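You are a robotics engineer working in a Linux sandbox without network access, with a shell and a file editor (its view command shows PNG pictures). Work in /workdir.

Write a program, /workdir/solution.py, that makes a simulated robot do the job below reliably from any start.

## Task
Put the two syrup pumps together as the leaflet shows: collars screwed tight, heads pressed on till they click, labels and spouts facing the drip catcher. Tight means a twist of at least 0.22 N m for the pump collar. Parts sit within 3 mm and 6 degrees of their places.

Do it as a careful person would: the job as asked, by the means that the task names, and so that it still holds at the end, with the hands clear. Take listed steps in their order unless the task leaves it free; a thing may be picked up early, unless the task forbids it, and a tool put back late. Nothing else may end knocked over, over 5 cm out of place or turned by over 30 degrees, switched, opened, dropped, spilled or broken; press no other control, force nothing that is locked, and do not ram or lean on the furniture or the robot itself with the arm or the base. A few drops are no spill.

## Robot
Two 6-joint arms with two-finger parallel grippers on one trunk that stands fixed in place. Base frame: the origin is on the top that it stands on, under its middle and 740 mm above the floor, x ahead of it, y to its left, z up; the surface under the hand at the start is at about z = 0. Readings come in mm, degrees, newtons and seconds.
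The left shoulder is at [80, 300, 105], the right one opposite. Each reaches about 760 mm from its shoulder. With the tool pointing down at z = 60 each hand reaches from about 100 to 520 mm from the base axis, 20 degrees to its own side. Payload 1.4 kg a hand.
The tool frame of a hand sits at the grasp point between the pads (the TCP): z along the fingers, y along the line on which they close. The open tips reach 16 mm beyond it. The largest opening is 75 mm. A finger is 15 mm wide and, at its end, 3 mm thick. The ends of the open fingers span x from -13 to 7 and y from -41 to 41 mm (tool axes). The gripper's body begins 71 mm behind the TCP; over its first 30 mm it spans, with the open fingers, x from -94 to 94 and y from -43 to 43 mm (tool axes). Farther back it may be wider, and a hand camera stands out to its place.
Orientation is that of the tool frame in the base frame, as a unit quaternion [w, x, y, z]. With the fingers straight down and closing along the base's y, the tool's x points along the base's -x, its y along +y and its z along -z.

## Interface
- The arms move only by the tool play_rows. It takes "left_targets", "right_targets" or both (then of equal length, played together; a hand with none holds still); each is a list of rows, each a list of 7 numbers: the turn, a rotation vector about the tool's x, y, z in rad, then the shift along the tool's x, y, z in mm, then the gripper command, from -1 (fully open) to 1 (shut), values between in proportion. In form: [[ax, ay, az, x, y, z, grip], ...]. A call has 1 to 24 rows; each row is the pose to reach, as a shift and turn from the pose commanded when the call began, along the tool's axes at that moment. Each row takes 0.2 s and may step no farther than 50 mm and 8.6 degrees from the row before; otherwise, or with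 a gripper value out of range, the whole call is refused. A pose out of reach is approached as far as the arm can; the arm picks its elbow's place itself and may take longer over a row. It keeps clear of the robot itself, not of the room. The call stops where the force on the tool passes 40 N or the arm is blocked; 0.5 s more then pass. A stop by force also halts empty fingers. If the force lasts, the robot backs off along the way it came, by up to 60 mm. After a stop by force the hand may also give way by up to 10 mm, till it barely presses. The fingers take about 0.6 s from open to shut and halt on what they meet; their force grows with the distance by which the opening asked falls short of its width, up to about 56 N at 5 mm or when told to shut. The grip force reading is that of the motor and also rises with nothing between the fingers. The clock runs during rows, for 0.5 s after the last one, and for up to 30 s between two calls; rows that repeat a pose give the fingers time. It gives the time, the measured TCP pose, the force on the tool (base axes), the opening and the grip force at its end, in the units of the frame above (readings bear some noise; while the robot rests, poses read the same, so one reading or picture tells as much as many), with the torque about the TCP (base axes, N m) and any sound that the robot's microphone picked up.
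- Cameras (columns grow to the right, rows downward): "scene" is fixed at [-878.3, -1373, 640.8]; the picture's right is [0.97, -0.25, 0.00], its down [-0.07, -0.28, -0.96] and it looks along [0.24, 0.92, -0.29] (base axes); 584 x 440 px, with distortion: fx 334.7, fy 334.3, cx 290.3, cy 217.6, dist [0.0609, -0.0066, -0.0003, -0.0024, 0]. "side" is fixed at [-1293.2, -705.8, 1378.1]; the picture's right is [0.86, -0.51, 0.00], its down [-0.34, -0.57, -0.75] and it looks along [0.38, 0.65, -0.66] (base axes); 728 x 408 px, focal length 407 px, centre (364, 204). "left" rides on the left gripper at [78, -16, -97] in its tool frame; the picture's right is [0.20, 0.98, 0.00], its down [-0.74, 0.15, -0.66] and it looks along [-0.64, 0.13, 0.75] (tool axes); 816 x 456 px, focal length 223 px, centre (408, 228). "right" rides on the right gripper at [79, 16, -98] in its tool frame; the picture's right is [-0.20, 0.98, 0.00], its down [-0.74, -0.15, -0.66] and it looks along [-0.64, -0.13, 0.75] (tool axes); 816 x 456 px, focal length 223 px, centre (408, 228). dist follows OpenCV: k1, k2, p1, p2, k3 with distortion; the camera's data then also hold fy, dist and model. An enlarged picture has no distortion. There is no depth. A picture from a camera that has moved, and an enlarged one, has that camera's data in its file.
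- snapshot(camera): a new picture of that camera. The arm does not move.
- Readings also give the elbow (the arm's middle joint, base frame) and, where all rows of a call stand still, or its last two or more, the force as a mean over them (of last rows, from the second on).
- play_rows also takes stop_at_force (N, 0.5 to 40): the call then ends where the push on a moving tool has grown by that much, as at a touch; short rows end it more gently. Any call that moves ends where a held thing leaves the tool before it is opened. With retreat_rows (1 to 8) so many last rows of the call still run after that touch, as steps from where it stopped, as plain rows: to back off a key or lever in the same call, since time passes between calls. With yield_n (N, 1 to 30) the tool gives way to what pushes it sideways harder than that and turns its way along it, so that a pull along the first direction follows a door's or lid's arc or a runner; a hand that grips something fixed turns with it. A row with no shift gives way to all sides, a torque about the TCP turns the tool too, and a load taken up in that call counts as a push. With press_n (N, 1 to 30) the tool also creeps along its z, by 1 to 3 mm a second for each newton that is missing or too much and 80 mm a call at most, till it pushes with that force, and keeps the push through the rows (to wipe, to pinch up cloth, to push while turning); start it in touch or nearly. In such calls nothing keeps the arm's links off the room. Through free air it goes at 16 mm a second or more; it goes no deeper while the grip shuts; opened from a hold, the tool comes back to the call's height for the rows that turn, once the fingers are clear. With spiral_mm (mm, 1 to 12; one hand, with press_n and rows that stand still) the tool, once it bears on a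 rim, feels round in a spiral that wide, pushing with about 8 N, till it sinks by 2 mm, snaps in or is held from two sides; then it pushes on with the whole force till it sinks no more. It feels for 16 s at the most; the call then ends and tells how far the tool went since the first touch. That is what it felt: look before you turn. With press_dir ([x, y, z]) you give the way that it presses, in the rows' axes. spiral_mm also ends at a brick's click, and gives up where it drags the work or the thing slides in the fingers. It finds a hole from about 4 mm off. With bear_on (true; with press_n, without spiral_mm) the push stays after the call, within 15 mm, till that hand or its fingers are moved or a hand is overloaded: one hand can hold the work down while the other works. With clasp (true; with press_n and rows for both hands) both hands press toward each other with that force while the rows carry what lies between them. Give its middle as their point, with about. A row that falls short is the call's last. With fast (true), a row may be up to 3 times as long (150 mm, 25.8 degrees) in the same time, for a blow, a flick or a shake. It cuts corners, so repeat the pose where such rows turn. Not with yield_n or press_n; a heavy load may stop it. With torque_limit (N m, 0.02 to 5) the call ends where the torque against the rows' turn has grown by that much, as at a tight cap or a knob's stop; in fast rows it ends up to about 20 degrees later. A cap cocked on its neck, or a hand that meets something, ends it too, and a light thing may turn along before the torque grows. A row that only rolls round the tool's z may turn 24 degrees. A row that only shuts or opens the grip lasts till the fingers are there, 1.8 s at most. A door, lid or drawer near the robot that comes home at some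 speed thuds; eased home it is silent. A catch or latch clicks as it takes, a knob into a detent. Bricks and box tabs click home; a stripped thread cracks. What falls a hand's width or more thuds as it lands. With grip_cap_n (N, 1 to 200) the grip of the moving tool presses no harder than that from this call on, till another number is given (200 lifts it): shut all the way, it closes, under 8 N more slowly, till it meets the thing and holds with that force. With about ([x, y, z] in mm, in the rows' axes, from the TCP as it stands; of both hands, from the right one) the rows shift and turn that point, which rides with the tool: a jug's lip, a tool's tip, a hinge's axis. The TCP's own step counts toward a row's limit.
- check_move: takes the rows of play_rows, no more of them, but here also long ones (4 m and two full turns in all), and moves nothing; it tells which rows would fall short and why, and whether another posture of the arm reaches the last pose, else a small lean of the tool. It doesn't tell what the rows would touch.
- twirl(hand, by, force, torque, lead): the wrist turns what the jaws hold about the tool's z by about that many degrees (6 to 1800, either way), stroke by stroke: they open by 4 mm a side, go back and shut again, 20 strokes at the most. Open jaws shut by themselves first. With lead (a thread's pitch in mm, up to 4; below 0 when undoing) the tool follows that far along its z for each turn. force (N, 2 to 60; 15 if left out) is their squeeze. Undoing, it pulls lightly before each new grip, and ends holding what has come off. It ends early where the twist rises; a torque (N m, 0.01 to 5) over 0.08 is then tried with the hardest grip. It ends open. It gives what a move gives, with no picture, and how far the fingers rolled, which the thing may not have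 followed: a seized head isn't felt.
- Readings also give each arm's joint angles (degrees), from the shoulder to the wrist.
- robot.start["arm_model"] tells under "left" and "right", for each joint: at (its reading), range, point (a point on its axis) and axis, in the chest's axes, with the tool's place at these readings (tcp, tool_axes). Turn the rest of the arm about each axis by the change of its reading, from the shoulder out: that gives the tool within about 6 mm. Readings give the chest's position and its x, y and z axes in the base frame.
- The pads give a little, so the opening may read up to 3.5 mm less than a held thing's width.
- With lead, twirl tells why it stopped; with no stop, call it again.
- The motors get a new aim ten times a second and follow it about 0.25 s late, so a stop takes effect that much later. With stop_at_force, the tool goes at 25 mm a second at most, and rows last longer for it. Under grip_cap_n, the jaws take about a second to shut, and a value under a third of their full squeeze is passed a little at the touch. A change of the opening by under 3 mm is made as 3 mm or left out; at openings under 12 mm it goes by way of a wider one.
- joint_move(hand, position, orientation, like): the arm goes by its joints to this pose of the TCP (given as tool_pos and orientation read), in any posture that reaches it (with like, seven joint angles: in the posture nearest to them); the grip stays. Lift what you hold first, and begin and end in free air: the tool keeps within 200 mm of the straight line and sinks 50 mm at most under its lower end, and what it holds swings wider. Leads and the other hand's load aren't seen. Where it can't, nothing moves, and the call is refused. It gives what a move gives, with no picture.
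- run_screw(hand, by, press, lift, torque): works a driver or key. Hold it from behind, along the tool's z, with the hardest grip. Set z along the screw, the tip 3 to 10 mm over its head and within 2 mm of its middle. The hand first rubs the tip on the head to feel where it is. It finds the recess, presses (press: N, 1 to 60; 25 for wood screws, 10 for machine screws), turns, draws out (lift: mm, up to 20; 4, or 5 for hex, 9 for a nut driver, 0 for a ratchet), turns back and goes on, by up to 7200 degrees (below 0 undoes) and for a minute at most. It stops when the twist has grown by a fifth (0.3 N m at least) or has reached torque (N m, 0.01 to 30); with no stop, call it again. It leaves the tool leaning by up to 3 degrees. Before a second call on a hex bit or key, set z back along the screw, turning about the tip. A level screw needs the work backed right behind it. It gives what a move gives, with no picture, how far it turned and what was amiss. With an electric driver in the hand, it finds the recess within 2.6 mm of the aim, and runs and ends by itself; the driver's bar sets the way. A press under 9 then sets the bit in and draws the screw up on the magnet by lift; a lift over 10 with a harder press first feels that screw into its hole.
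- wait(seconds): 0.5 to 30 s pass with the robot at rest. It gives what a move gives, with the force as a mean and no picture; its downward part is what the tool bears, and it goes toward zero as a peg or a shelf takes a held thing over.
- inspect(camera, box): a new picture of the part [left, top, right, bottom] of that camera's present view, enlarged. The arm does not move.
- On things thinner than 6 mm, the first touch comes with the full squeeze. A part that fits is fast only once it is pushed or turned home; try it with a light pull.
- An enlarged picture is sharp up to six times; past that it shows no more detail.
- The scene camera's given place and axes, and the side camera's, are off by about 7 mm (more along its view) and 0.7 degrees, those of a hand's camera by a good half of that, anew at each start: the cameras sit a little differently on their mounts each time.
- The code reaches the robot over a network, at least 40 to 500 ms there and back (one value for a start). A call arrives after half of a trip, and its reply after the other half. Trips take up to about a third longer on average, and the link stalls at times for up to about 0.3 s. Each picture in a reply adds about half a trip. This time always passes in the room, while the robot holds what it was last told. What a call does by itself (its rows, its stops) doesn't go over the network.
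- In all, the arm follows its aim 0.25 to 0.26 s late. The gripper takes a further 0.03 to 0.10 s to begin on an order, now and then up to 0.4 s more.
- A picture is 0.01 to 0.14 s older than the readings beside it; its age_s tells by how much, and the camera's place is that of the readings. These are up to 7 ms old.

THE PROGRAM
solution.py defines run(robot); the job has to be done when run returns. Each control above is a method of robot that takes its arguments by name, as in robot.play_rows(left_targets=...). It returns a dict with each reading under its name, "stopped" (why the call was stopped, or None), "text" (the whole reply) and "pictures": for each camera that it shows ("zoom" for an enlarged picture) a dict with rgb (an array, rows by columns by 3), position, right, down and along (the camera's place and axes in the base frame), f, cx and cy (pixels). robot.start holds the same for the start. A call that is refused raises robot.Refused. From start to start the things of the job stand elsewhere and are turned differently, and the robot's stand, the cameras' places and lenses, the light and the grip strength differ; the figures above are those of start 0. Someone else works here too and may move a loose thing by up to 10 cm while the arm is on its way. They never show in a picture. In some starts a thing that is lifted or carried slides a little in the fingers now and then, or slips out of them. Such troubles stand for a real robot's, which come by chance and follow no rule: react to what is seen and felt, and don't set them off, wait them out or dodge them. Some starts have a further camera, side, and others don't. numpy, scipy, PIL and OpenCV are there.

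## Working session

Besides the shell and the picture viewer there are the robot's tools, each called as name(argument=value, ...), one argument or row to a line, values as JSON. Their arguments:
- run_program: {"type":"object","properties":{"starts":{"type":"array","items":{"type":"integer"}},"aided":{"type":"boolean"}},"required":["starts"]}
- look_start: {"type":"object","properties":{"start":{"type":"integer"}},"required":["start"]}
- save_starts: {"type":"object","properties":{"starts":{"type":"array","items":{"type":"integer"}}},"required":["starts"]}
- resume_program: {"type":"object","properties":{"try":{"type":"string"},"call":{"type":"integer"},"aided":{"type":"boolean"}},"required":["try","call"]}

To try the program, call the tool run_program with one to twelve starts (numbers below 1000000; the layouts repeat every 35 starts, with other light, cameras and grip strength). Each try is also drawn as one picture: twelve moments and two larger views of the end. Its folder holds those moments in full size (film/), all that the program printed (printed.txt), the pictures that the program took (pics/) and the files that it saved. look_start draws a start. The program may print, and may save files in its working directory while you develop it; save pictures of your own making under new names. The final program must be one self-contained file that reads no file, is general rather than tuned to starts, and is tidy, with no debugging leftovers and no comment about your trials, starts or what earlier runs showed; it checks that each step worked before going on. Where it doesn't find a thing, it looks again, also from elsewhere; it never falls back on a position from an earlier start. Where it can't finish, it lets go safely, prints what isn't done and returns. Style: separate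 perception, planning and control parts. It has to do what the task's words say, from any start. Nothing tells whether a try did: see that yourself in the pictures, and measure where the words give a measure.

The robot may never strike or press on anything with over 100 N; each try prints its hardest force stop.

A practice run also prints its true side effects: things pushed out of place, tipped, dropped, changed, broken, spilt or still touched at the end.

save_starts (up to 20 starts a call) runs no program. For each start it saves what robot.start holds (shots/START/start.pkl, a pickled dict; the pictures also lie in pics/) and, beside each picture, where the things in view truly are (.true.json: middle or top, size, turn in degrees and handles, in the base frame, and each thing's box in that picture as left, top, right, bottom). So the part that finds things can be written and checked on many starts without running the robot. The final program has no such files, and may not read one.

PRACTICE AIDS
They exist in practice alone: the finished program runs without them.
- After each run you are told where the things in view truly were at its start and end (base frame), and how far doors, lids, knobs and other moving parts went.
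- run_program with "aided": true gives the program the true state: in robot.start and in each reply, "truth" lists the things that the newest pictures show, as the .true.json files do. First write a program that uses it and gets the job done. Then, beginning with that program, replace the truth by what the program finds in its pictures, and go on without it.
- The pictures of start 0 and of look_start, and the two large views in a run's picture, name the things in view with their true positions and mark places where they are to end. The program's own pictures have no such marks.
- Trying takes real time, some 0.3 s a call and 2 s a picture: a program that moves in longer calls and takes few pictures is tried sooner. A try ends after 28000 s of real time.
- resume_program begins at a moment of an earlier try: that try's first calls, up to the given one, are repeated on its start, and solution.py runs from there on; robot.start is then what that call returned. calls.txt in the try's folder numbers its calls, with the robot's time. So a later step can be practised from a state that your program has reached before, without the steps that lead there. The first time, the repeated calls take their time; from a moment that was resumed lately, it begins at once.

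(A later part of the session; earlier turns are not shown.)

```bash
cd /workdir && cat src/e_finding.py src/f_scene.py
```

```text
# ======================================================================================
# Perception: finding things by their colours
# ======================================================================================

TABLE, GREY, WHITE, DARK, BLUE, BROWN, YELLOW, SPECKLED = range(8)
LEVELS = np.array([4.0, 9.0, 15.0, 22.0, 30.0, 42.0, 56.0, 72.0, 95.0, 120.0])
CELL = 3.0
WORK_AREA = np.array([[-39.0, -780.0], [720.0, 840.0]])


@dataclass(frozen=True)
class Look:
    """How many things of a kind there are, and how they show.

    period: the turn after which one looks alike (0 if it is round). support: the share of its
    edges that pictures usually show. tilts: how it can rest, the usual way first.
    """
    count: int
    colour: int
    period: float
    support: float
    tilts: tuple = (0,)


LOOKS = {
    "leaflet": Look(2, WHITE, 360, 0.4),
    "brown jar": Look(1, BROWN, 90, 0.36),
    "honey jar": Look(1, YELLOW, 90, 0.36),
    "drainer": Look(2, BLUE, 360, 0.48),
    "stand": Look(1, GREY, 360, 0.5),
    "catcher": Look(1, GREY, 180, 0.62, (0, 180)),
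    "barrel": Look(2, WHITE, 0, 0.6, (85,)),
    "plunger": Look(2, WHITE, 0, 0.55, (0, 94)),
    "collar": Look(2, DARK, 0, 0.62, (0, 180, 90)),
    "head": Look(2, GREY, 360, 0.62, (0, 180, 110, -110)),
    "spring": Look(2, SPECKLED, 0, 0.42, (0, 90)),
}


def resting(kind, tilt=0.0, x=0.0, y=0.0, yaw=0.0):
    """The pose of a thing that lies on the table with its middle over (x, y)."""
    shape = SHAPES[kind]
    rotation = turn(2, yaw) @ turn(1 if kind == "head" else 0, tilt)
    middle = rotation @ shape.middle
    return pose(rotation, (x - middle[0], y - middle[1], -(shape.surface @ rotation[2]).min()))


def ramp(values, low, high):
    return np.clip((values - low) / (high - low), 0, 1)


def tones(view):
    """Brightness, redness and yellowness of each pixel, on logarithmic scales."""
    red, green, blue = np.moveaxis(np.log(smoothed(view, 1) + 4), -1, 0)
    return np.stack([(red + green + blue) / 3, red - green, green - blue], -1)


def robot_mask(view):
    if "robot" not in view.cache:
        view.cache["robot"] = covered(view, [*view.own_hand(), *view.robot], 3)
    return view.cache["robot"]


def table_tone(view):
    """The typical tone of the table in a view."""
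    pixels, depth = view.project(np.mgrid[0:440:8, -430:430:8, 0:1].reshape(3, -1).T.astype(float))
    column, row = np.round(pixels[view.inside(pixels, depth)]).astype(int).T
    free = ~robot_mask(view)[row, column]
    samples = tones(view)[row[free], column[free]] if free.sum() > 50 else tones(view)[::4, ::4].reshape(-1, 3)
    warm = samples[(np.abs(samples[:, 1] - 0.23) < 0.14) & (np.abs(samples[:, 2] - 0.37) < 0.14)]
    return np.median(warm if len(warm) > len(samples) / 5 else samples, 0)


def colour_shares(view):
    """How far each pixel has each of the colours, judged against the table's tone."""
    bright, red, yellow = np.moveaxis(tones(view) - table_tone(view), -1, 0)
    detail = np.abs(bright - cv2.GaussianBlur(bright, (0, 0), 4.0))
    blue = ramp(-red, 0.19, 0.25)
    grey = ramp(-0.55 * red - 0.83 * yellow, 0.05, 0.15) * (1 - blue)
    return np.stack([1 - ramp(np.hypot(red, yellow), 0.06, 0.14), grey, grey * ramp(bright, -0.5, 0.1),
                     grey * ramp(-bright, -0.45, 0.1), blue,
                     ramp(red, 0.12, 0.25) * ramp(-red, -0.9, -0.7) * ramp(-yellow, -0.9, -0.65),
                     ramp(yellow, 0.5, 0.8) * ramp(-red, -0.6, -0.4),
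                     ramp(cv2.GaussianBlur(detail, (0, 0), 1.2), 0.04, 0.14) * ramp(-yellow, -0.25, -0.1) * (1 - blue)],
                    -1).astype(np.float32)


class Evidence:
    """The colours that several views agree on, at each cell and level over a part of the table."""

    def __init__(self, views, hidden=(), area=WORK_AREA):
        self.corner, self.size = area[0], ((area[1] - area[0]) / CELL).astype(int)
        self.cells = cells = np.moveaxis(np.indices(self.size), 0, -1) * CELL + self.corner
        self.taken = np.zeros(self.size, np.uint8)
        sums = np.zeros((len(LEVELS), *self.size, 9), np.float32)
        for view in views:
            free = np.float32(~(robot_mask(view) | covered(view, hidden, 2)))[..., None]
            shares = np.concatenate([colour_shares(view) * free, free], -1)
            slant = np.hypot(norm(cells - view.eye[:2]), view.eye[2])
            ahead = (cells - view.eye[:2]) @ view.camera[:2, 2] + (40 - view.eye[2]) * view.camera[2, 2] > 60
            weight = np.float32(ahead * np.minimum(1, 400 / slant) ** 3 * np.minimum(1, view.eye[2] / slant / 0.6))
            lens = np.array([[view.focal, 0, view.centre[0]], [0, view.focal, view.centre[1]], [0, 0, 1]])
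            for level, total in zip(LEVELS, sums):
                plane = np.column_stack([(0, CELL, 0), (CELL, 0, 0), np.append(self.corner, level) - view.eye])
                total += weight[..., None] * cv2.warpPerspective(
                    shares, lens @ view.camera[:3, :3].T @ plane, tuple(map(int, self.size[::-1])),
                    flags=cv2.INTER_LINEAR | cv2.WARP_INVERSE_MAP)
        self.seen = sums[..., -1]
        self.shares = np.moveaxis(sums[..., :-1] / (self.seen[..., None] + 0.02), -1, 0)
        self.ground = self.shares[TABLE] + self.shares[BLUE]

    def explain(self, thing):
        """Takes a known thing out of the evidence; only a drainer may have other things on it."""
        footprint = np.zeros(self.size, np.uint8)
        for skin in thing.shape.skins:
            outline = np.round((apply(thing.pose, skin)[:, :2] - self.corner) / CELL).astype(np.int32)
            cv2.fillConvexPoly(footprint, cv2.convexHull(np.ascontiguousarray(outline[:, ::-1])), 1)
        self.taken |= footprint
        self.shares[BLUE if thing.kind == "drainer" else slice(GREY, None)] *= ~ndimage.binary_dilation(footprint)

    def _mean(self, volume, cells, offsets):
        """Mean of a volume over offsets (x, y in mm and a level's number) from each cell."""
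        where = np.clip(cells[:, None] + np.round(offsets[:, :2] / CELL).astype(int), 0, self.size - 1)
        return volume[offsets[:, 2].astype(int), where[..., 0], where[..., 1]].mean(1)

    def candidates(self, kind, tilt, count):
        """The best places, as (score, pose), where the kind's colour fills its form and stops around it."""
        look, radius = LOOKS[kind], SHAPES[kind].radius
        inner, outer = template(kind, tilt)
        volume = self.shares[look.colour] ** 2
        surround = np.maximum(volume, 0.7 - self.ground)
        stride = max(int(radius / 45), 1)
        core = inner[np.argmin(norm(inner[:, :2]) + 0.01 * inner[:, 2])]
        likely = ndimage.maximum_filter(volume[int(core[2])], 2 * int(norm(core[:2]) / CELL) + 3) > 0.12
        cells = np.argwhere(likely[::stride, ::stride]) * stride
        period = look.period or (360 if tilt % 180 else 1)
        found = []
        for yaw in np.arange(0, period, np.clip(500 / radius, 4, 15)):
            within, around = inner @ turn(2, yaw).T, outer @ turn(2, yaw).T
            best = cells[np.argsort(self._mean(surround, cells, around[::10]) - self._mean(volume, cells, within[::8]))[:1000]]
            score = self._mean(volume, best, within) - self._mean(surround, best, around)
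            found += [(score[k], *best[k] * CELL + self.corner, yaw) for k in np.argsort(-score)[:500]]
        found, chosen = np.array(sorted(found, reverse=True)).reshape(-1, 4), []
        while len(found) and len(chosen) < count and found[0, 0] > 0.08:
            score, x, y, yaw = found[0]
            chosen.append((score, resting(kind, tilt, x, y, yaw)))
            found = found[(norm(found[:, 1:3] - (x, y)) > 0.6 * radius) | (np.abs(wrap(found[:, 3] - yaw, period)) > 50)]
        return chosen

    def clutter(self):
        """A body that encloses all that is neither bare table nor explained."""
        unknown = ~ndimage.binary_dilation(self.taken, iterations=4) & (self.seen[0] > 0.05)
        filled = np.logical_and.accumulate(self.shares[TABLE, :7] < 0.25) & unknown
        filled = ndimage.binary_opening(filled, np.ones((1, 4, 4)))[:, ::2, ::2]
        heights = np.where(filled, LEVELS[:7, None, None] + 5, -1).max(0)
        return Body(Relief(heights, 2 * CELL), shift(*self.corner))


class Relief(Shape):
    """A shape given by its height over each cell of a grid."""

    def __init__(self, heights, step):
        levels = np.arange(0, 96, step)
        self.heights, self.step = heights, step
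        self.grid = np.float32((ndimage.distance_transform_edt(levels > heights[..., None]) - 0.5) * step)
        self.low, self.high = np.zeros(3), (np.array(self.grid.shape) - 1) * step
        self.middle, self.radius = self.high / 2, norm(self.high) / 2


@lru_cache(maxsize=None)
def template(kind, tilt):
    """Offsets (x, y, level's number) that lie within a resting thing, and just around it."""
    shape, frame = SHAPES[kind], resting(kind, tilt)
    ticks = np.linspace(-1, 1, 121) * (shape.radius + 12)
    offsets = np.stack(np.meshgrid(ticks, ticks, np.arange(len(LEVELS)), indexing="ij"), -1).reshape(-1, 3)
    points = apply(inverse(frame), np.column_stack([offsets[:, :2], LEVELS[offsets[:, 2].astype(int)]]))
    distance = np.min([solid.distance(points) for solid in shape.solids], 0)
    inside = distance < -0.5
    footprint = np.repeat(distance.reshape(-1, len(LEVELS)).min(1), len(LEVELS))
    around = (footprint > 4) & (footprint < 12) & np.isin(offsets[:, 2], np.unique(offsets[inside, 2])[:3])
    if kind == "leaflet":
        front = (points[:, 1] < -65) & (offsets[:, 2] == 0)
        inside, around = (distance < 1.5) & front, (footprint > 4) & (footprint < 25) & front
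    if kind == "plunger":
        inside &= points[:, 2] > 28
        around = (distance > 3) & (distance < 8) & (points[:, 2] > 28)
    if kind == "head" and tilt == 0:
        spout_level = LEVELS[offsets[:, 2].astype(int)] == 22
        inside, around = inside & spout_level, (distance > 3) & (distance < 10) & spout_level
    pick = np.random.default_rng(0).choice
    return offsets[pick(np.flatnonzero(inside), 120)], offsets[pick(np.flatnonzero(around), 120)]
# ======================================================================================
# Perception: the things on the table
# ======================================================================================

JARS = ("brown jar", "honey jar")


@dataclass(eq=False)
class Thing(Body):
    """A body of a known kind; fitted tells that it has reached its place in the assembly."""
    kind: str
    fitted: bool = False


def heading_axes(frame):
    """Axes whose z is vertical and whose x is the level direction across the frame's z."""
    across = np.cross(UP, frame[:3, 2]) if 20 < lean_of(frame) < 160 else frame[:3, 0] * (1, 1, 0)
    return np.column_stack([unit(across), np.cross(UP, unit(across)), UP])


def loose_freedom(thing, spread, height, lean):
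    """Likely motions of a thing that rests near its pose: spread and height in mm, lean in degrees."""
    lying, is_round = 20 < lean_of(thing.pose) < 160, LOOKS[thing.kind].period == 0
    spin = 0.0 if is_round and not lying else min(np.degrees(1.3 * spread / thing.shape.radius), 10)
    return freedom([lean, 0.0 if is_round and lying else lean, spin], [spread, spread, height], heading_axes(thing.pose))


def overlap(first, second):
    """How deep the first body reaches into the second, taken without its hollows."""
    if norm(first.middle - second.middle) > first.shape.radius + second.shape.radius:
        return 0.0
    points = apply(inverse(second.pose), np.vstack([apply(first.pose, first.shape.surface), first.middle]))
    return -min(solid.distance(points).min() for solid in second.shape.solids)


def nearest_views(views, body, count):
    showing = [view for view in views if view.inside(*view.project(body.middle), border=-20)]
    return sorted(showing, key=lambda view: norm(view.eye - body.middle) / view.focal)[:count]


def label_votes(jar, views, occluders):
    """For each of a jar's four sides: how much of it the views show, and how white its label's place is."""
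    across, up = np.meshgrid(np.linspace(0.15, 0.85, 8), np.linspace(0.15, 0.85, 6))
    spots = LABEL[0] + np.outer(across, LABEL[1] - LABEL[0]) + np.outer(up, LABEL[3] - LABEL[0])
    votes = np.zeros((4, 2))
    for side, view in itertools.product(range(4), views):
        frame = jar.pose @ pose(turn(2, 90 * side))
        points = apply(frame, spots)
        pixels, depth = view.project(points)
        seen = view.inside(pixels, depth)
        for other in (*view.own_hand(), *view.robot, *occluders):
            seen[seen] = ~other.hides(points[seen], view.eye, 3.0)
        facing = -frame[:3, 1] @ unit(view.eye - points.mean(0))
        if facing > 0.15 and seen.sum() > 5:
            colours = view.rgb[tuple(np.round(pixels[seen]).astype(int).T[::-1])] + 4.0
            weight = seen.mean() * min(facing * view.focal / depth.mean() * 4, 1) ** 2
            votes[side] += weight * np.array([1, np.mean(colours[:, 2] / colours[:, 0] > 0.55)])
    return votes


class Scene:
    """All that is known to be on the table."""

    def __init__(self):
        self.things, self.clutter, self.extent = [], None, None

    def of(self, *kinds):
        return [thing for thing in self.things if thing.kind in kinds]

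    def others(self, *things):
        return [other for other in self.things if other not in things]

    def obstacles(self, *without):
        return self.others(*without) + ROBOT_BASE + ([self.clutter] if self.clutter else [])

    def evidence(self, views, area=WORK_AREA):
        evidence = Evidence(views, self.of("leaflet", *JARS), area)
        for thing in self.things:
            evidence.explain(thing)
        return evidence

    def _guesses(self, kind, evidence, tilts):
        guesses = [guess for tilt in tilts for guess in evidence.candidates(kind, tilt, 4 + 3 * LOOKS[kind].count)]
        if kind == "plunger":
            guesses += [(0.5, drainer.pose @ shift(DRAINER_SOCKET_X, 0, DRAINER_FLOOR)) for drainer in self.of("drainer")]
        return [(score, Thing(SHAPES[kind], frame, kind)) for score, frame in guesses]

    def _refined(self, guess, views):
        """The guess fitted to the views, and its support as a share of what is usual."""
        look, views = LOOKS[guess.kind], nearest_views(views, guess, 9)
        height, lean = {"barrel": (4, 5), "head": (5, 3)}.get(guess.kind, (2.5, 0.3))
        for spread, needed in ((np.clip(guess.shape.radius / 10, 4, 12), 0.55), (3, 0)):
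            fit = fit_pose(guess, loose_freedom(guess, spread, height, lean), views, self.things, most=100)
            guess, support = replace(guess, pose=fit.pose), fit.support / look.support * (fit.seen > 30)
            if support < needed:
                break
        return guess, support

    def _best_apart(self, found, count):
        """The best of the found things that leave room for each other and for the known ones."""
        chosen = []
        for _, support, thing in sorted(found, key=lambda entry: -entry[0]):
            rivals = [other for other in self.things if (thing.kind, other.kind) != ("plunger", "drainer")]
            rivals += [other for _, other in chosen]
            if support > 0.68 and len(chosen) < count and all(
                    overlap(thing, other) < 4 for other in rivals):
                chosen.append((support, thing))
        return chosen

    def search(self, kind, evidence, views, tilts):
        """Adds the things of a kind that are missing, as far as the views show them."""
        look, guesses, found = LOOKS[kind], self._guesses(kind, evidence, tilts), []
        missing = look.count - len(self.of(kind))
        for attempt, share in enumerate((0, 1 / 2, 1 / 4, 3 / 4, 0, 1 / 2)):
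            for score, guess in guesses:
                jitter = RANDOM.normal(size=6) * (0, 0, 3, 2, 2, 0) * attempt + (0, 0, share * look.period, 0, 0, 0)
                pivot = guess.pose[:3, 3] if kind == "head" else guess.middle
                thing, support = self._refined(replace(guess, pose=displaced(guess.pose, pivot, jitter)), views)
                found.append((support + 0.6 * score, support, thing))
            chosen = self._best_apart(found, missing)
            sure = [thing for support, thing in chosen if support > 1]
            if kind == "leaflet" or (len(sure) == missing and kind not in JARS):
                break
            guesses = guesses[:1] if sure and kind in JARS else [
                (score, guess) for score, guess in guesses if score > 0.5 * guesses[0][0]
                and all(norm(guess.middle - thing.middle) > thing.shape.radius for thing in sure)]
        for _, thing in chosen:
            self.things.append(thing)
            evidence.explain(thing)

    def take_stock(self, views):
        """Finds all things that are missing, the large ones first, and what else lies about."""
        evidence = self.evidence(views)
        for kind, look in LOOKS.items():
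            if len(self.of(kind)) < look.count:
                self.search(kind, evidence, views, look.tilts[:1])
            if kind == JARS[-1]:
                evidence = self.evidence(views)
        self.clutter = evidence.clutter()
        places = np.array([thing.middle[:2] for thing in self.things if thing.kind in HOLDS] + [[150, 0], [400, 0]])
        self.extent = np.array([[120, places[:, 1].min()], [min(places[:, 0].max(), 520), places[:, 1].max()]])
```

```bash
cd /workdir && cat src/g_paths.py src/h_grasps.py
```

```text
# ======================================================================================
# Planning: clearance and paths
# ======================================================================================

CRUISE_HEIGHT, PATH_MARGIN = 155.0, 18.0


@lru_cache(maxsize=None)
def hand_points(opening):
    """Points that cover the hand, in the tool frame, and the room to leave around each."""
    fingers = np.vstack([apply(body.pose, FINGER.solids[0].surface(9.0)) for body in finger_bodies(np.eye(4), opening)])
    tips = np.vstack([apply(body.pose, FINGER.solids[0].surface(4.0)) for body in finger_bodies(np.eye(4), opening)])
    points = np.vstack([tips[tips[:, 2] > -2], fingers[fingers[:, 2] <= -2], PALM.surface[::4], HAND_CAMERA.surface[::6]])
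    return points, np.clip(-points[:, 2] / 20 - 1, 0, 5)


@dataclass
class Space:
    """Where one arm may move, with its jaws at some opening and perhaps a load (posed in the tool frame)."""
    model: ArmModel
    obstacles: list
    opening: float
    load: Body = None
    floor: float = 0.0
    keep_level: bool = False

    def postures(self, tools):
        """Joint readings for the tool poses; NaN where the arm can't take them with some reserve."""
        joints = self.model.motor_angles(tools)
        return np.where((joint_margin(joints) > 1.5)[..., None] & (joints[..., 2:3] > 24), joints, np.nan)

    def _parts(self, joints):
        """The hand with its load, and the links, each as points per posture and the room they need."""
        points, room = hand_points(round(self.opening))
        if self.load:
            carried = apply(self.load.pose, self.load.shape.surface[::3])
            points, room = np.vstack([points, carried]), np.concatenate([room, np.zeros(len(carried))])
        tools, pivots = self.model.tool(joints), arm_frames(self.model.hand, joints)[0]
        links = [(pivots[:, k] + (pivots[:, k + 1] - pivots[:, k]) * share, LINK_RADII[k - 1])
                 for k, shares in ((1, (0.6, 0.8, 1.0)), (2, (0.2, 0.4, 0.6, 0.8)), (3, (0, 0.5, 1))) for share in shares]
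        return [(points @ tools[:, :3, :3].transpose(0, 2, 1) + tools[:, None, :3, 3], room),
                (np.stack([link[0] for link in links], 1), np.array([link[1] for link in links]))]

    def _own_clearance(self, joints, points):
        """How far the hand and its load keep from their own upper arm."""
        shoulder, elbow = np.moveaxis(arm_frames(self.model.hand, joints)[0][:, 1:3, None], 1, 0)
        offsets, way = points[:, ::3] - shoulder, unit(elbow - shoulder)
        along = np.clip((offsets * way).sum(-1, keepdims=True), 0, UPPER_ARM)
        return norm(offsets - along * way).min(1) - LINK_RADII[0] - 12

    def survey(self, joints, enough=25.0):
        """For postures (N, 6): the least distance to anything, up to enough, and the lowest height."""
        parts = self._parts(joints)
        lowest = np.min([(points[..., 2] - room).min(1) for points, room in parts], 0)
        least = np.minimum(np.minimum(lowest - self.floor, enough), self._own_clearance(joints, parts[0][0]))
        for points, room in parts:
            low, high = points.min(1) - room.max() - enough, points.max(1) + room.max() + enough
            for body in self.obstacles:
                body_low, body_high = body.bounds
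                rows = np.flatnonzero(((low < body_high) & (high > body_low)).all(1))
                reach = (room + enough)[:, None]
                row, column = np.nonzero(((points[rows] > body_low - reach) & (points[rows] < body_high + reach)).all(-1))
                if len(row):
                    np.minimum.at(least, rows[row], body.distance(points[rows[row], column]) - room[column])
        return least, lowest

    def clearance(self, joints, enough=25.0):
        """Least distance to anything for postures of any batch shape; -99 where there is no posture."""
        valid = np.isfinite(joints).all(-1)
        least = np.full(valid.shape, -99.0)
        if valid.any():
            least[valid] = self.survey(joints[valid], enough)[0]
        return least

    def _levelled(self, joints, first_tool):
        """The postures changed so that the load stays as upright as it is at the first tool pose."""
        tools = self.model.tool(joints)
        leaning = tools[:, :3, :3] @ first_tool[2, :3]
        righting = unit(np.cross(leaning, UP)) * np.arccos(np.clip(leaning[:, 2:], -1, 1))
        fade = np.clip(np.arange(len(joints))[::-1] / 3, 0, 1)[:, None]
        return self.model.motor_angles(pose(Rotation.from_rotvec(righting * fade).as_matrix() @ tools[:, :3, :3],
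                                            tools[:, :3, 3]))

    def _through(self, corners):
        legs = [np.linspace(a, b, int((np.abs(b - a) * (1, 1, 1, 0.6, 0.5, 0.4)).max() / 2.2) + 2)[1:]
                for a, b in zip(corners[:-1], corners[1:])]
        path = np.vstack([corners[0], *legs])
        return self._levelled(path, self.model.tool(corners[0])) if self.keep_level else path

    def _passable(self, path, margin, height):
        """Whether a path keeps the margin and the height, as far as its two ends allow."""
        if joint_margin(path[1:-1]).min(initial=9) < 0.5 or np.abs(np.diff(path, axis=0)).max() > 25:
            return False
        least, lowest = self.survey(path)
        travel = np.concatenate([[0], np.cumsum(norm(np.diff(self.model.tool(path)[:, :3, 3], axis=0)))])
        ends = ((0, travel), (-1, travel[-1] - travel))
        needed = np.min([np.minimum(least[end] - 1 + 0.12 * gone, margin) for end, gone in ends], 0)
        high = np.min([np.minimum(lowest[end] - 30 + 0.6 * gone, height) for end, gone in ends], 0)
        return bool((least >= needed).all() and (lowest >= high).all())

    def route(self, start, goal):
        """Postures that lead clear of everything from start to goal, or None."""
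        for margin, height, tries in ((PATH_MARGIN, CRUISE_HEIGHT, 40), (PATH_MARGIN / 2, 0.0, 120)):
            for attempt in range(tries):
                corners = np.array([start, goal]) if attempt == 0 else self._detour(start, goal, attempt)
                path = self._through(corners)
                if self._passable(path, margin, height):
                    return path
        return None

    @staticmethod
    def _detour(start, goal, attempt):
        """Corners of a way that rises between start and goal, wilder with each attempt."""
        vias = start + (goal - start) * np.sort(RANDOM.uniform(0, 0.3, (2, 1)) + [[0], [0.7]], 0)
        vias[:, 1] -= min(6 * attempt, RANDOM.uniform(15, 50))
        vias += RANDOM.normal(size=(2, 6)) * min(max(attempt - 5, 0) * 0.7, 18) * (0.6, 0.5, 1, 1, 0.7, 1)
        return np.vstack([start, np.clip(vias, JOINT_LOW + (4, 4, 25, 4, 20, 4), JOINT_HIGH - (4, 4, 4, 4, 20, 4)), goal])
# ======================================================================================
# Planning: grasps, ways to a part's place, and places to look from
# ======================================================================================

PAD = np.array([-3.0, 0.0, 8.0])
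SPARE_OPENING, APPROACH, LIFT, REGRASP_COST = 16.0, 55.0, 25.0, 3.0
ALL_ROUND, ALL_TILTS = range(0, 360, 15), range(-180, 180, 10)


@dataclass(frozen=True)
class Hold:
    """A place on a part where the pads may close, in the part's frame.

    The pads' middle is at least at height, and the fingertips reach down to lowest at most. The hand
    comes from any of the turns about the part's z, tilted from that axis by any of the tilts.
    """
    width: float
    height: float
    lowest: float
    turns: tuple = ALL_ROUND
    tilts: tuple = ALL_TILTS
    offsets: tuple = (0,)
    cost: float = 0.0
    for_fitting: bool = True


JAR_HOLDS = [Hold(56, 98, 0, (0, 90, 180, 270), range(-30, 100, 10)),
             Hold(32.2, 0, 121, tilts=range(-30, 100, 10), cost=1.2)]
HOLDS = {
    "catcher": [Hold(53.2, 8, 3.5, (0, 180), range(-30, 50, 10), (-40, -20, 0, 20, 40))],
    "brown jar": JAR_HOLDS,
    "honey jar": JAR_HOLDS,
    "barrel": [Hold(32.4, 119.5, 0, tilts=range(-180, 180, 5)), Hold(22, 72, 0, cost=1.0, for_fitting=False)],
    "spring": [Hold(14, 0, 14)],
    "plunger": [Hold(8, 0, 50)],
    "collar": [Hold(42, 16, 10)],
    "head": [Hold(28, 20, 11, range(0, 360, 10))],
}


@dataclass(frozen=True, eq=False)
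class Grasp:
    """A tool pose in a part's frame. Grasps of one family differ only by the part's symmetry."""
    pose: np.ndarray
    hold: Hold
    family: int
    cost: float


def grasp_pose(height, azimuth, tilt, offset=0.0):
    """The tool pose that puts the pads' middle on a point of a part's x-z plane."""
    return pose(turn(2, azimuth)) @ shift(offset, 0, height) @ pose(turn(1, -np.asarray(tilt)) @ TOOL_DOWN) @ shift(*-PAD)


def tip_depth(tilt):
    """How far the fingertips reach below the pads' middle."""
    return 10 * abs(np.sin(np.radians(tilt))) + 8 * np.cos(np.radians(tilt))


def symmetry(kind):
    """The turn about its z after which a part serves alike; 0 if any turn will do."""
    return 360 if kind in JARS else LOOKS[kind].period


def alike_grasps(kind, grasp):
    return [replace(grasp, pose=pose(turn(2, angle)) @ grasp.pose) for angle in np.arange(0, 360, symmetry(kind) or 7.5)]


@lru_cache(maxsize=None)
def grasps_of(kind):
    """All grasps of a kind in which the hand touches the part with its pads alone."""
    period, families, grasps = symmetry(kind), {}, []
    for hold in HOLDS[kind]:
        shut, room = hand_points(round(hold.width + 1))
        wide = hand_points(round(hold.width + SPARE_OPENING))[0]
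        points = np.vstack([shut] + [wide - (0, 0, back) for back in (0, 12, 24)])
        for azimuth, tilt, offset in itertools.product(hold.turns, hold.tilts, hold.offsets):
            frame = grasp_pose(max(hold.height, hold.lowest + tip_depth(tilt)), azimuth, tilt, offset)
            if (SHAPES[kind].distance(apply(frame, points)) - np.tile(room, 4) * (points[:, 2] < -70)).min() > -0.3:
                family = families.setdefault((hold, tilt, offset, period and azimuth % period), len(families))
                grasps.append(Grasp(frame, hold, family, hold.cost + abs(offset) / 60))
    return grasps


@dataclass
class Place:
    """Where a part is to rest.

    It is brought down from rise above that and let go at drop above it, by jaws that open by spare.
    """
    pose: np.ndarray
    drop: float = 0.0
    rise: float = LIFT
    final: bool = False
    spare: float = SPARE_OPENING


@dataclass
class Move:
    """One carrying of a part: with which hand and grasp, and to which place."""
    hand: str
    grasp: Grasp
    place: Place


def posture_cost(hand, joints):
    """How unwelcome postures are: near a joint's end, stretched, in the wrist's dead point or loose at the shoulder."""
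    slack = 1 - ramp(np.abs(gravity_torques(hand, np.nan_to_num(joints))[..., 1]), 0.6, 1.5)
    return (3 * (1 - ramp(joint_margin(joints), 2, 14)) ** 2 + 2 * (1 - ramp(joints[..., 2], 24, 50)) ** 2
            + 3 * ramp(np.abs(joints[..., 4] - 90), 50, 88) ** 2 + 0.5 * slack)


def crowding_cost(space, joints):
    """How unwelcome postures (N, stations, 6) are for their nearness to things and to the table."""
    least, lowest = (values.reshape(joints.shape[:2]).min(1) for values in space.survey(joints.reshape(-1, 6), 12.0))
    cost = 4 * (1 - ramp(least, 0, 12)) ** 2 + 2 * (1 - ramp(lowest, 1, 4)) ** 2
    return np.where((least > 0.8) & (lowest > 1.0), cost, np.inf)


def hidden_from(eyes, point, occluders):
    """Which eyes can't see a point."""
    probes = point + (eyes[:, None] - point) * np.linspace(0.1, 1, 24)[:, None]
    near = [other for other in occluders if norm(other.middle - point) < other.shape.radius + 300]
    return np.any([np.zeros(len(eyes), bool)] + [other.distance(probes).min(1) < 1 for other in near], 0)


class Planner:
    """Chooses how to bring one thing to its place, by way of free spots on the table if need be."""

    def __init__(self, scene, models, thing, grasps=None):
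        self.scene, self.models, self.thing = scene, models, thing
        self.grasps, self.obstacles = grasps or grasps_of(thing.kind), scene.obstacles(thing)
        self.frames = np.array([grasp.pose for grasp in self.grasps])
        self.families = np.array([grasp.family for grasp in self.grasps])
        self.widths = np.array([grasp.hold.width for grasp in self.grasps])

    def costs(self, place, hand):
        """For each grasp: the cost of gripping, or letting go of, the thing at a place."""
        tools = moved(place.pose @ self.frames, (0, 0, place.drop))
        stations = np.stack([tools, tools @ shift(z=-APPROACH / 2), tools @ shift(z=-APPROACH),
                             moved(tools, (0, 0, place.rise - place.drop))], 1)
        usable = (np.abs(tools[:, 2, 1]) < 0.27) & (tools[:, 2, 2] < 0.3) & (joint_margin(joint_angles(hand, tools)) > -3)
        usable &= [grasp.hold.for_fitting or not place.final for grasp in self.grasps]
        costs = np.full(len(tools), np.inf)
        for width in np.unique(self.widths[usable]):
            space = Space(self.models[hand], self.obstacles, width + place.spare, floor=-99.0)
            index = np.flatnonzero(usable & (self.widths == width))
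            joints = space.postures(stations[index])
            smooth = np.abs(joints - joints[:, :1]).max((1, 2)) < 50
            index, joints = index[smooth], joints[smooth]
            if len(index):
                costs[index] = posture_cost(hand, joints).max(1) + crowding_cost(space, joints)
        index = np.flatnonzero(np.isfinite(costs))
        if not place.final:
            eyes = (stations[index, 2] @ CAMERA_MOUNT[hand])[:, :3, 3]
            occluders = [other for other in self.scene.others(self.thing) if other.kind != "drainer"]
            costs[index] += 2.0 * hidden_from(eyes, apply(place.pose, self.thing.shape.middle), occluders)
        return costs + 3 * np.abs(tools[:, 2, 1]) + 0.4 * (1 + tools[:, 2, 2])

    def _options(self, place):
        """For each hand and family: the least cost at a place, and the grasp that has it."""
        least = np.full((2, self.families.max() + 1), np.inf)
        which = np.zeros(least.shape, int)
        for row, hand in enumerate(HANDS):
            costs = self.costs(place, hand) + [grasp.cost / 2 for grasp in self.grasps]
            for index in np.argsort(-costs):
                least[row, self.families[index]], which[row, self.families[index]] = costs[index], index
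        return least, which

    def free_spots(self, turning):
        """Resting places for the thing with room around them, in no order."""
        kind, (low, high) = self.thing.kind, self.scene.extent
        for _ in range(3000):
            tilt = RANDOM.choice(LOOKS[kind].tilts) if turning else LOOKS[kind].tilts[0]
            body = Body(self.thing.shape, resting(kind, tilt, *RANDOM.uniform(low, high), RANDOM.uniform(0, 360)))
            points = apply(body.pose, body.shape.surface[::4])
            if all(other.distance(points).min() > 24 for other in self.obstacles
                   if norm(other.middle - body.middle) < other.shape.radius + body.shape.radius + 24):
                yield Place(body.pose)

    def best_tool(self, place, hand):
        """Of the planner's grasps, the tool pose that suits a place best, or None."""
        costs = self.costs(place, hand)
        return place.pose @ self.frames[np.argmin(costs)] if np.isfinite(costs).any() else None

    def _move(self, start, end, place):
        total = start[0] + end[0]
        row, family = np.unravel_index(np.argmin(total), total.shape)
        taken, left = self.grasps[start[1][row, family]], self.grasps[end[1][row, family]]
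        return total.min(), Move(HANDS[row], taken, replace(place, pose=place.pose @ left.pose @ inverse(taken.pose)))

    def next_move(self, goal, shunned=None):
        """The first move of the cheapest way to the goal, or None. A shunned move's like is avoided."""
        start, end = self._options(Place(self.thing.pose)), self._options(goal)
        if shunned:
            start[0][HANDS.index(shunned.hand), shunned.grasp.family] += REGRASP_COST
        best, stops = self._move(start, end, goal), []
        if not (np.isfinite(start[0]).any() and np.isfinite(end[0]).any()):
            return None
        overturned = self.thing.kind != "barrel" and lean_of(self.thing.pose) > 30
        for count, spot in enumerate(self.free_spots(overturned)):
            if best[0] < start[0].min() + end[0].min() + REGRASP_COST + count / 12 or count > 150:
                break
            options = self._options(spot)
            (before, move), after = self._move(start, options, spot), (options[0] + end[0]).min()
            ways = [(before + after + REGRASP_COST, move)]
            for other_before, other_move, other_options, other_after in stops:
                between = (options[0] + other_options[0]).min() + 2 * REGRASP_COST
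                ways += [(before + between + other_after, move), (other_before + between + after, other_move)]
            best = min([best] + ways, key=lambda way: way[0])
            stops.append((before, move, options, after))
        return best[1] if np.isfinite(best[0]) else None


def viewpoints(space, start, point, occluders, facing=None, distance=200.0, elevations=(20, 70)):
    """Postures from which the camera shows a point, the most convenient first.

    facing is a level direction from the point toward the camera, if that matters.
    """
    count, hand = 1500, space.model.hand
    azimuth = RANDOM.uniform(0, 360, count) if facing is None else (
        np.degrees(np.arctan2(facing[1], facing[0])) + RANDOM.uniform(-60, 60, count))
    sight = (turn(2, azimuth) @ turn(1, -90 - RANDOM.uniform(*elevations, count)) @ turn(2, RANDOM.uniform(0, 360, count)))
    off_middle = turn(1, RANDOM.uniform(-25, 25, count)) @ turn(0, -RANDOM.uniform(14, 26, count))
    cameras = pose(sight @ off_middle, point - sight[..., 2] * distance * RANDOM.uniform(0.85, 1.3, (count, 1)))
    joints = space.postures(cameras @ inverse(space.model.mount()))
    keep = np.flatnonzero(np.isfinite(joints).all(1))
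    keep = keep[~hidden_from(cameras[keep, :3, 3], point, occluders)]
    keep = keep[space.clearance(joints[keep]) > 20]
    costs = posture_cost(hand, joints[keep]) + np.abs(joints[keep] - start).max(1) / 80
    if facing is not None:
        costs += 4 * (1 + unit(sight[keep, :2, 2]) @ facing[:2])
    return [(costs[k], joints[keep[k]]) for k in np.argsort(costs)[:6]]
```

```bash
cd /workdir && cat src/k_arm.py src/l_rig.py src/m_skills.py
```

```text
# ======================================================================================
# Control: moving an arm and taking pictures
# ======================================================================================


class Setback(Exception):
    """A step didn't go as planned; the text says how."""


class Arm:
    """One arm: its latest readings, what it holds, and motions given as true poses of the tool.

    aim is the pose last commanded. The joints are soft, so fine motions command them a little
    beyond their goal (lead), and a touch shows as the tool staying behind its aim.
    """

    def __init__(self, robot, model):
        self.robot, self.model, self.hand = robot, model, model.hand
        self.grip, self.play, self.joints, self.lead = -1.0, 0.0, None, np.zeros(6)
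        self.held, self.load = None, None
        self._read(robot.start)
        self.aim = self.reading

    def _read(self, reply, passed=()):
        w, x, y, z = reply[f"{self.hand}_orientation"]
        self.reading = pose(Rotation.from_quat([x, y, z, w]).as_matrix(), reply[f"{self.hand}_tool_pos"])
        before, self.joints = self.joints, joint_angles(self.hand, self.reading)
        if not np.isfinite(self.joints).all():
            self.joints = np.delete(reply[f"{self.hand}_joint angles"], 2)
        if before is not None:
            for swing in np.diff([before[0], *passed, self.joints[0]]):
                self.play = float(np.clip(self.play - swing / 0.12, -1, 1))
        self.opening, self.force = reply[f"{self.hand}_opening"], np.array(reply[f"{self.hand}_wrist_force"])
        self.torque, self.text = np.array(reply[f"{self.hand}_wrist_torque"]), reply["text"]
        if self.held:
            self.held.pose = self.tool @ self.load

    @property
    def tool(self):
        return self.model.tool(self.joints, self.play)

    def bodies(self):
        return arm_bodies(self.hand, self.joints, self.tool, self.opening)

    def _play(self, readings, **options):
        """Plays one call through tool poses as the motors read them."""
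        steps = inverse(self.aim) @ readings
        rows = np.column_stack([np.radians(rotation_vector(steps[:, :3, :3])), steps[:, :3, 3],
                                np.full(len(steps), self.grip)])
        reply = self.robot.play_rows(**{f"{self.hand}_targets": rows.tolist()}, **options)
        swings = joint_angles(self.hand, readings)[:, 0]
        self._read(reply, [] if reply["stopped"] else swings[np.abs(swings - swings[-1]) > 0.5])
        self.aim = self.reading if reply["stopped"] else readings[-1]
        if reply["stopped"]:
            raise Setback(f"the {self.hand} arm was stopped: {reply['stopped']}")

    def _trace(self, path, step, rest=0):
        """Commands the postures of a path, in rows of at most step mm."""
        poses = np.concatenate([self.aim[None], tool_pose(self.hand, np.asarray(path))])
        gaps = difference(poses[1:], poses[:-1])
        effort = np.maximum(norm(gaps[:, :3]) / min(step / 2, 7.8), norm(gaps[:, 3:]) / step) + 1e-6
        effort = np.concatenate([[0], np.cumsum(effort)])
        marks = np.linspace(0, effort[-1], int(effort[-1]) + 2)[1:]
        index = np.clip(np.searchsorted(effort, marks) - 1, 0, len(gaps) - 1)
        rows = [blend(poses[k], poses[k + 1], (mark - effort[k]) / (effort[k + 1] - effort[k]))
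                for k, mark in zip(index, marks)]
        for part in np.array_split(np.array(rows + rows[-1:] * rest), (len(rows) + rest - 1) // 24 + 1):
            self._play(part)

    def follow(self, path, step=36.0):
        """Travels through free air along a path of postures, gently near its ends."""
        lag = difference(self.aim, self.reading)
        if norm(lag[:3]) > 2.5 or norm(lag[3:]) > 9:
            self.aim = self.reading
        self.lead = np.zeros(6)
        self._trace(path[1:], step, rest=1)

    def _postures(self, tools):
        path = self.model.motor_angles(tools, self.play)
        if joint_margin(path).min() < -0.5:
            raise Setback(f"the {self.hand} arm can't reach the pose")
        return path

    def through(self, tools, step=12.0):
        self._trace(self._postures(tools) + self.lead, step)

    def line(self, tool, step=12.0):
        self.through(blend(self.tool, tool, np.linspace(0, 1, 7)[1:]), step)

    def _correct(self, tool, sideways_only=False):
        """Adds to the lead what the tool falls short of a pose."""
        if sideways_only:
            tool = moved(tool, (0, 0, self.tool[2, 3] - tool[2, 3]))
        self.lead = np.clip(self.lead + 0.85 * (self._postures(tool) - self._postures(self.tool)), -2.5, 2.5)

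    def miss(self, tool, reach=30.0):
        """How far the tool, and points within reach of it, are from a pose."""
        error = difference(tool, self.tool)
        return np.hypot(norm(error[3:]), np.radians(norm(error[:3])) * reach)

    def settle(self, tool, tolerance=0.7, reach=30.0):
        """Brings the tool, in free air, as near to a pose as the joints' friction allows."""
        if self.miss(tool) > 3:
            self.line(tool)
        for _ in range(5):
            if self.miss(tool, reach) < tolerance:
                break
            self._correct(tool)
            self.through(tool[None])

    def lower(self, depth, steered=0.0, step=4.0, give=5.0):
        """Lowers the tool, steering it for the first part of the way; returns how far it went.

        It ends early where the tool stays behind by give.
        """
        start, asked = self.tool, 0.0
        while True:
            gone = start[2, 3] - self.tool[2, 3]
            if gone > depth - 0.4 or asked - gone > give:
                return gone
            if gone < steered:
                self._correct(start, sideways_only=True)
            asked += min(step, max(depth - gone, 1.5))
            self.through(moved(start, (0, 0, -asked))[None], step=4.1)

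    def relax(self):
        """Takes back whatever the arm presses with."""
        self.lead = np.zeros(6)
        self._trace(self.joints[None], 8.0)

    def open(self, opening):
        self.grip, self.held = max(1 - 2 * opening / FULL_OPENING, -1.0), None
        self._play(self.aim[None])

    def shut(self, force):
        self.grip = 1.0
        self._play(self.aim[None], grip_cap_n=force)

    def view(self, box=None):
        """A picture of the hand camera: the whole of it, or a box enlarged."""
        if box is None:
            picture = self.robot.snapshot(camera=self.hand)["pictures"][self.hand]
        else:
            picture = self.robot.inspect(camera=self.hand, box=[int(side) for side in box])["pictures"]["zoom"]
        axes = np.column_stack([picture["right"], picture["down"], picture["along"]])
        camera = pose(Rotation.from_matrix(axes).as_matrix(), picture["position"])
        joints = joint_angles(self.hand, camera @ inverse(CAMERA_MOUNT[self.hand]))
        return View(self.hand, np.ascontiguousarray(picture["rgb"], np.uint8), picture["f"],
                    np.array([picture["cx"], picture["cy"]]) - 0.5, joints, self.play, self.opening,
                    self.model.camera(joints, self.play), self.model.mount())
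# ======================================================================================
# Control: both arms among the things
# ======================================================================================

SURVEY_POSTURES = np.array([[20, -25, 127, 35, 37, 86], [16, -9, 110, 59, 50, 110], [-6, 23, 29, 79, 112, 111],
                            [-81, 3, 98, 76, 48, 109], [-54, -20, 87, 77, 101, -101], [3, -11, 109, 79, 133, -101],
                            [53, -2, 94, 75, 134, -96], [19, -11, 112, 73, 135, -102]], float)
PARKED = np.array([-50.0, -35.0, 70.0, 60.0, 90.0, 0.0])
UNSEEN = Body(Shape([box((420, 900), span(900), (0, 285))]), shift())


class Rig:
    """The two arms and the scene: travelling clear of things, and measuring where things are."""

    def __init__(self, robot):
        self.calibration, self.scene = Calibration(), Scene()
        self.models = self.calibration.models
        self.arms = {hand: Arm(robot, self.models[hand]) for hand in HANDS}

    def space(self, arm):
        obstacles = self.scene.obstacles(arm.held) + self.arms[OTHER[arm.hand]].bodies()
        if not self.scene.things:
            return Space(arm.model, obstacles + [UNSEEN], arm.opening, floor=CRUISE_HEIGHT)
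        if arm.held is None:
            return Space(arm.model, obstacles, arm.opening)
        return Space(arm.model, obstacles, arm.opening, Body(arm.held.shape, arm.load), keep_level=arm.held.kind in JARS)

    def travel(self, arm, joints):
        path = self.space(arm).route(arm.joints, joints) if np.isfinite(joints).all() else None
        if path is None:
            raise Setback(f"there is no clear way for the {arm.hand} arm")
        arm.follow(path)

    def travel_to(self, arm, tool):
        self.travel(arm, arm.model.motor_angles(tool))

    def park(self, arm):
        if np.abs(arm.joints - PARKED).max() > 5:
            self.travel(arm, PARKED)

    def free_arm(self, hand):
        """The arm of a hand, once the other one is out of its way."""
        self.park(self.arms[OTHER[hand]])
        return self.arms[hand]

    def view(self, arm, box=None):
        view = arm.view(box)
        view.robot = ROBOT_BASE + link_bodies(arm.hand, arm.joints) + self.arms[OTHER[arm.hand]].bodies()
        return view

    def close_up(self, arm, bodies, pad=8.0):
        """An enlarged picture of the bodies, as far as the camera has them in view."""
        points = np.vstack([apply(body.pose, body.shape.surface) for body in bodies])
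        local = apply(inverse(arm.tool @ arm.model.mount()), points)
        depth = np.maximum(local[:, 2:], 20.0)
        pixels, room = local[:, :2] / depth * WIDE_FOCAL + WIDE_SIZE / 2, pad / depth * WIDE_FOCAL
        low, high = (np.clip(side, 0, WIDE_SIZE) for side in ((pixels - room).min(0), (pixels + room).max(0)))
        size = WIDE_SIZE * max(((high - low) / WIDE_SIZE).max(), 1 / 6)
        corner = np.clip((low + high - size) / 2, 0, WIDE_SIZE - size)
        return self.view(arm, np.round([*corner, *corner + size]))

    def survey(self):
        """Looks over the table with both hands, calibrates the arms by it and finds the things."""
        for hand, arm in self.arms.items():
            arm.line(pose(turn(1, -25) @ TOOL_DOWN, (340, 300 * SIDE[hand], 235)), 30.0)
        for arm in self.arms.values():
            for posture in SURVEY_POSTURES:
                self.travel(arm, posture)
                self.calibration.add(self.view(arm))
            self.park(arm)
        self.calibration.solve()
        self.scene.take_stock(self.calibration.views)

    def measure(self, arm, thing, spread=3.0, height=0.8, lean=0.3, views=None):
        """Measures anew where a resting thing is; returns how well the pictures bear that out."""
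        views = views or [self.close_up(arm, [thing], 5 + 2 * spread)]
        fit = fit_pose(thing, loose_freedom(thing, spread, height, lean), views, self.scene.others(thing))
        note('measure', thing, fit, views, self.scene.others(thing))
        support = fit.support / LOOKS[thing.kind].support * (fit.seen > 20)
        if support > 0.6:
            thing.pose = fit.pose
        return support

    def measure_held(self, arm, views=None):
        """Measures how the held thing sits between the fingers."""
        thing = arm.held
        views = views or [self.close_up(arm, [thing], 12.0)]
        for looseness in (1.0, 4.0):
            motions = freedom([1.0, 2.5 * looseness, 1.0], [1.5 * looseness, 0.6, 1.5 * looseness], arm.tool[:3, :3])
            fit = fit_pose(thing, motions, views, self.scene.others(thing), apply(arm.tool, PAD))
            note('held', thing, fit, views, self.scene.others(thing), arm.tool)
            if fit.support > 0.75 * LOOKS[thing.kind].support:
                thing.pose, arm.load = fit.pose, inverse(arm.tool) @ fit.pose
                return
# ======================================================================================
# Control: picking, placing and fitting
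# ======================================================================================

SQUEEZE = {"catcher": 25, "brown jar": 40, "honey jar": 40, "barrel": 25, "spring": 12, "plunger": 25, "collar": 25, "head": 30}


def pick(rig, thing, move):
    """Takes a thing with the grasp of a move and lifts it."""
    arm, width = rig.free_arm(move.hand), move.grasp.hold.width
    arm.open(width + SPARE_OPENING)
    rig.travel_to(arm, thing.pose @ move.grasp.pose @ shift(z=-APPROACH))
    lean = 2.0 if thing.kind in ("barrel", "plunger") else 0.3
    if rig.measure(arm, thing, 3.0, lean=lean) < 0.6:
        raise Setback(f"the {thing.kind} isn't where it was")
    arm.settle(thing.pose @ move.grasp.pose @ shift(z=-APPROACH / 2), 1.5)
    rig.measure(arm, thing, 1.0, lean=lean)
    tool = thing.pose @ move.grasp.pose
    arm.line(tool, 8.0)
    arm.settle(tool)
    arm.shut(SQUEEZE[thing.kind])
    note('gripped %s %.1f of %.1f miss %.1f' % (thing.kind, arm.opening, width, arm.miss(tool)))
    if not -4.5 < arm.opening - width < 2.5:
        raise Setback(f"the fingers missed the {thing.kind}")
    arm.held, arm.load = thing, inverse(arm.tool) @ thing.pose
    arm.line(moved(arm.tool, (0, 0, LIFT)), 8.0)
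    rig.measure_held(arm)
    return arm


def carry(rig, arm, hold, place):
    """Brings the held thing over a place; returns the pose that the thing is to have there."""
    thing = arm.held
    grasps = alike_grasps(thing.kind, Grasp(inverse(arm.load), hold, 0, 0.0))
    tool = Planner(rig.scene, rig.models, thing, grasps).best_tool(place, arm.hand)
    if tool is None:
        raise Setback(f"the {thing.kind} can't be put down as it is held")
    rig.travel_to(arm, moved(tool, (0, 0, place.rise)))
    return tool @ arm.load


def let_go(arm, spare):
    arm.relax()
    arm.open(arm.opening + 2 + spare)
    arm.line(arm.tool @ shift(z=-APPROACH), 12.0)


def set_down(rig, arm, hold, place):
    goal = carry(rig, arm, hold, place)
    rig.measure_held(arm)
    arm.settle(moved(goal, (0, 0, 6)) @ inverse(arm.load), 1.5)
    gone = arm.lower(8.0, give=2.5, step=3.0)
    note('set down gone %.1f' % gone)
    thing = arm.held
    let_go(arm, place.spare)
    thing.pose = goal
    rig.measure(arm, thing, 3.0, lean=2.0 if thing.kind == "barrel" else 0.3)


def bring(rig, thing, goal):
    """Brings a thing over its place in the assembly; returns the arm and the pose that the thing is to have."""
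    for _ in range(4):
        move = Planner(rig.scene, rig.models, thing).next_move(goal)
        if move is None:
            break
        note('move %s %s tilt %.0f final %s' % (thing.kind, move.hand, lean_of(move.grasp.pose @ pose(TOOL_DOWN)), move.place.final))
        arm = pick(rig, thing, move)
        if move.place.final:
            return arm, carry(rig, arm, move.grasp.hold, goal)
        set_down(rig, arm, move.grasp.hold, move.place)
    raise Setback(f"there is no way to bring the {thing.kind} to its place")
```

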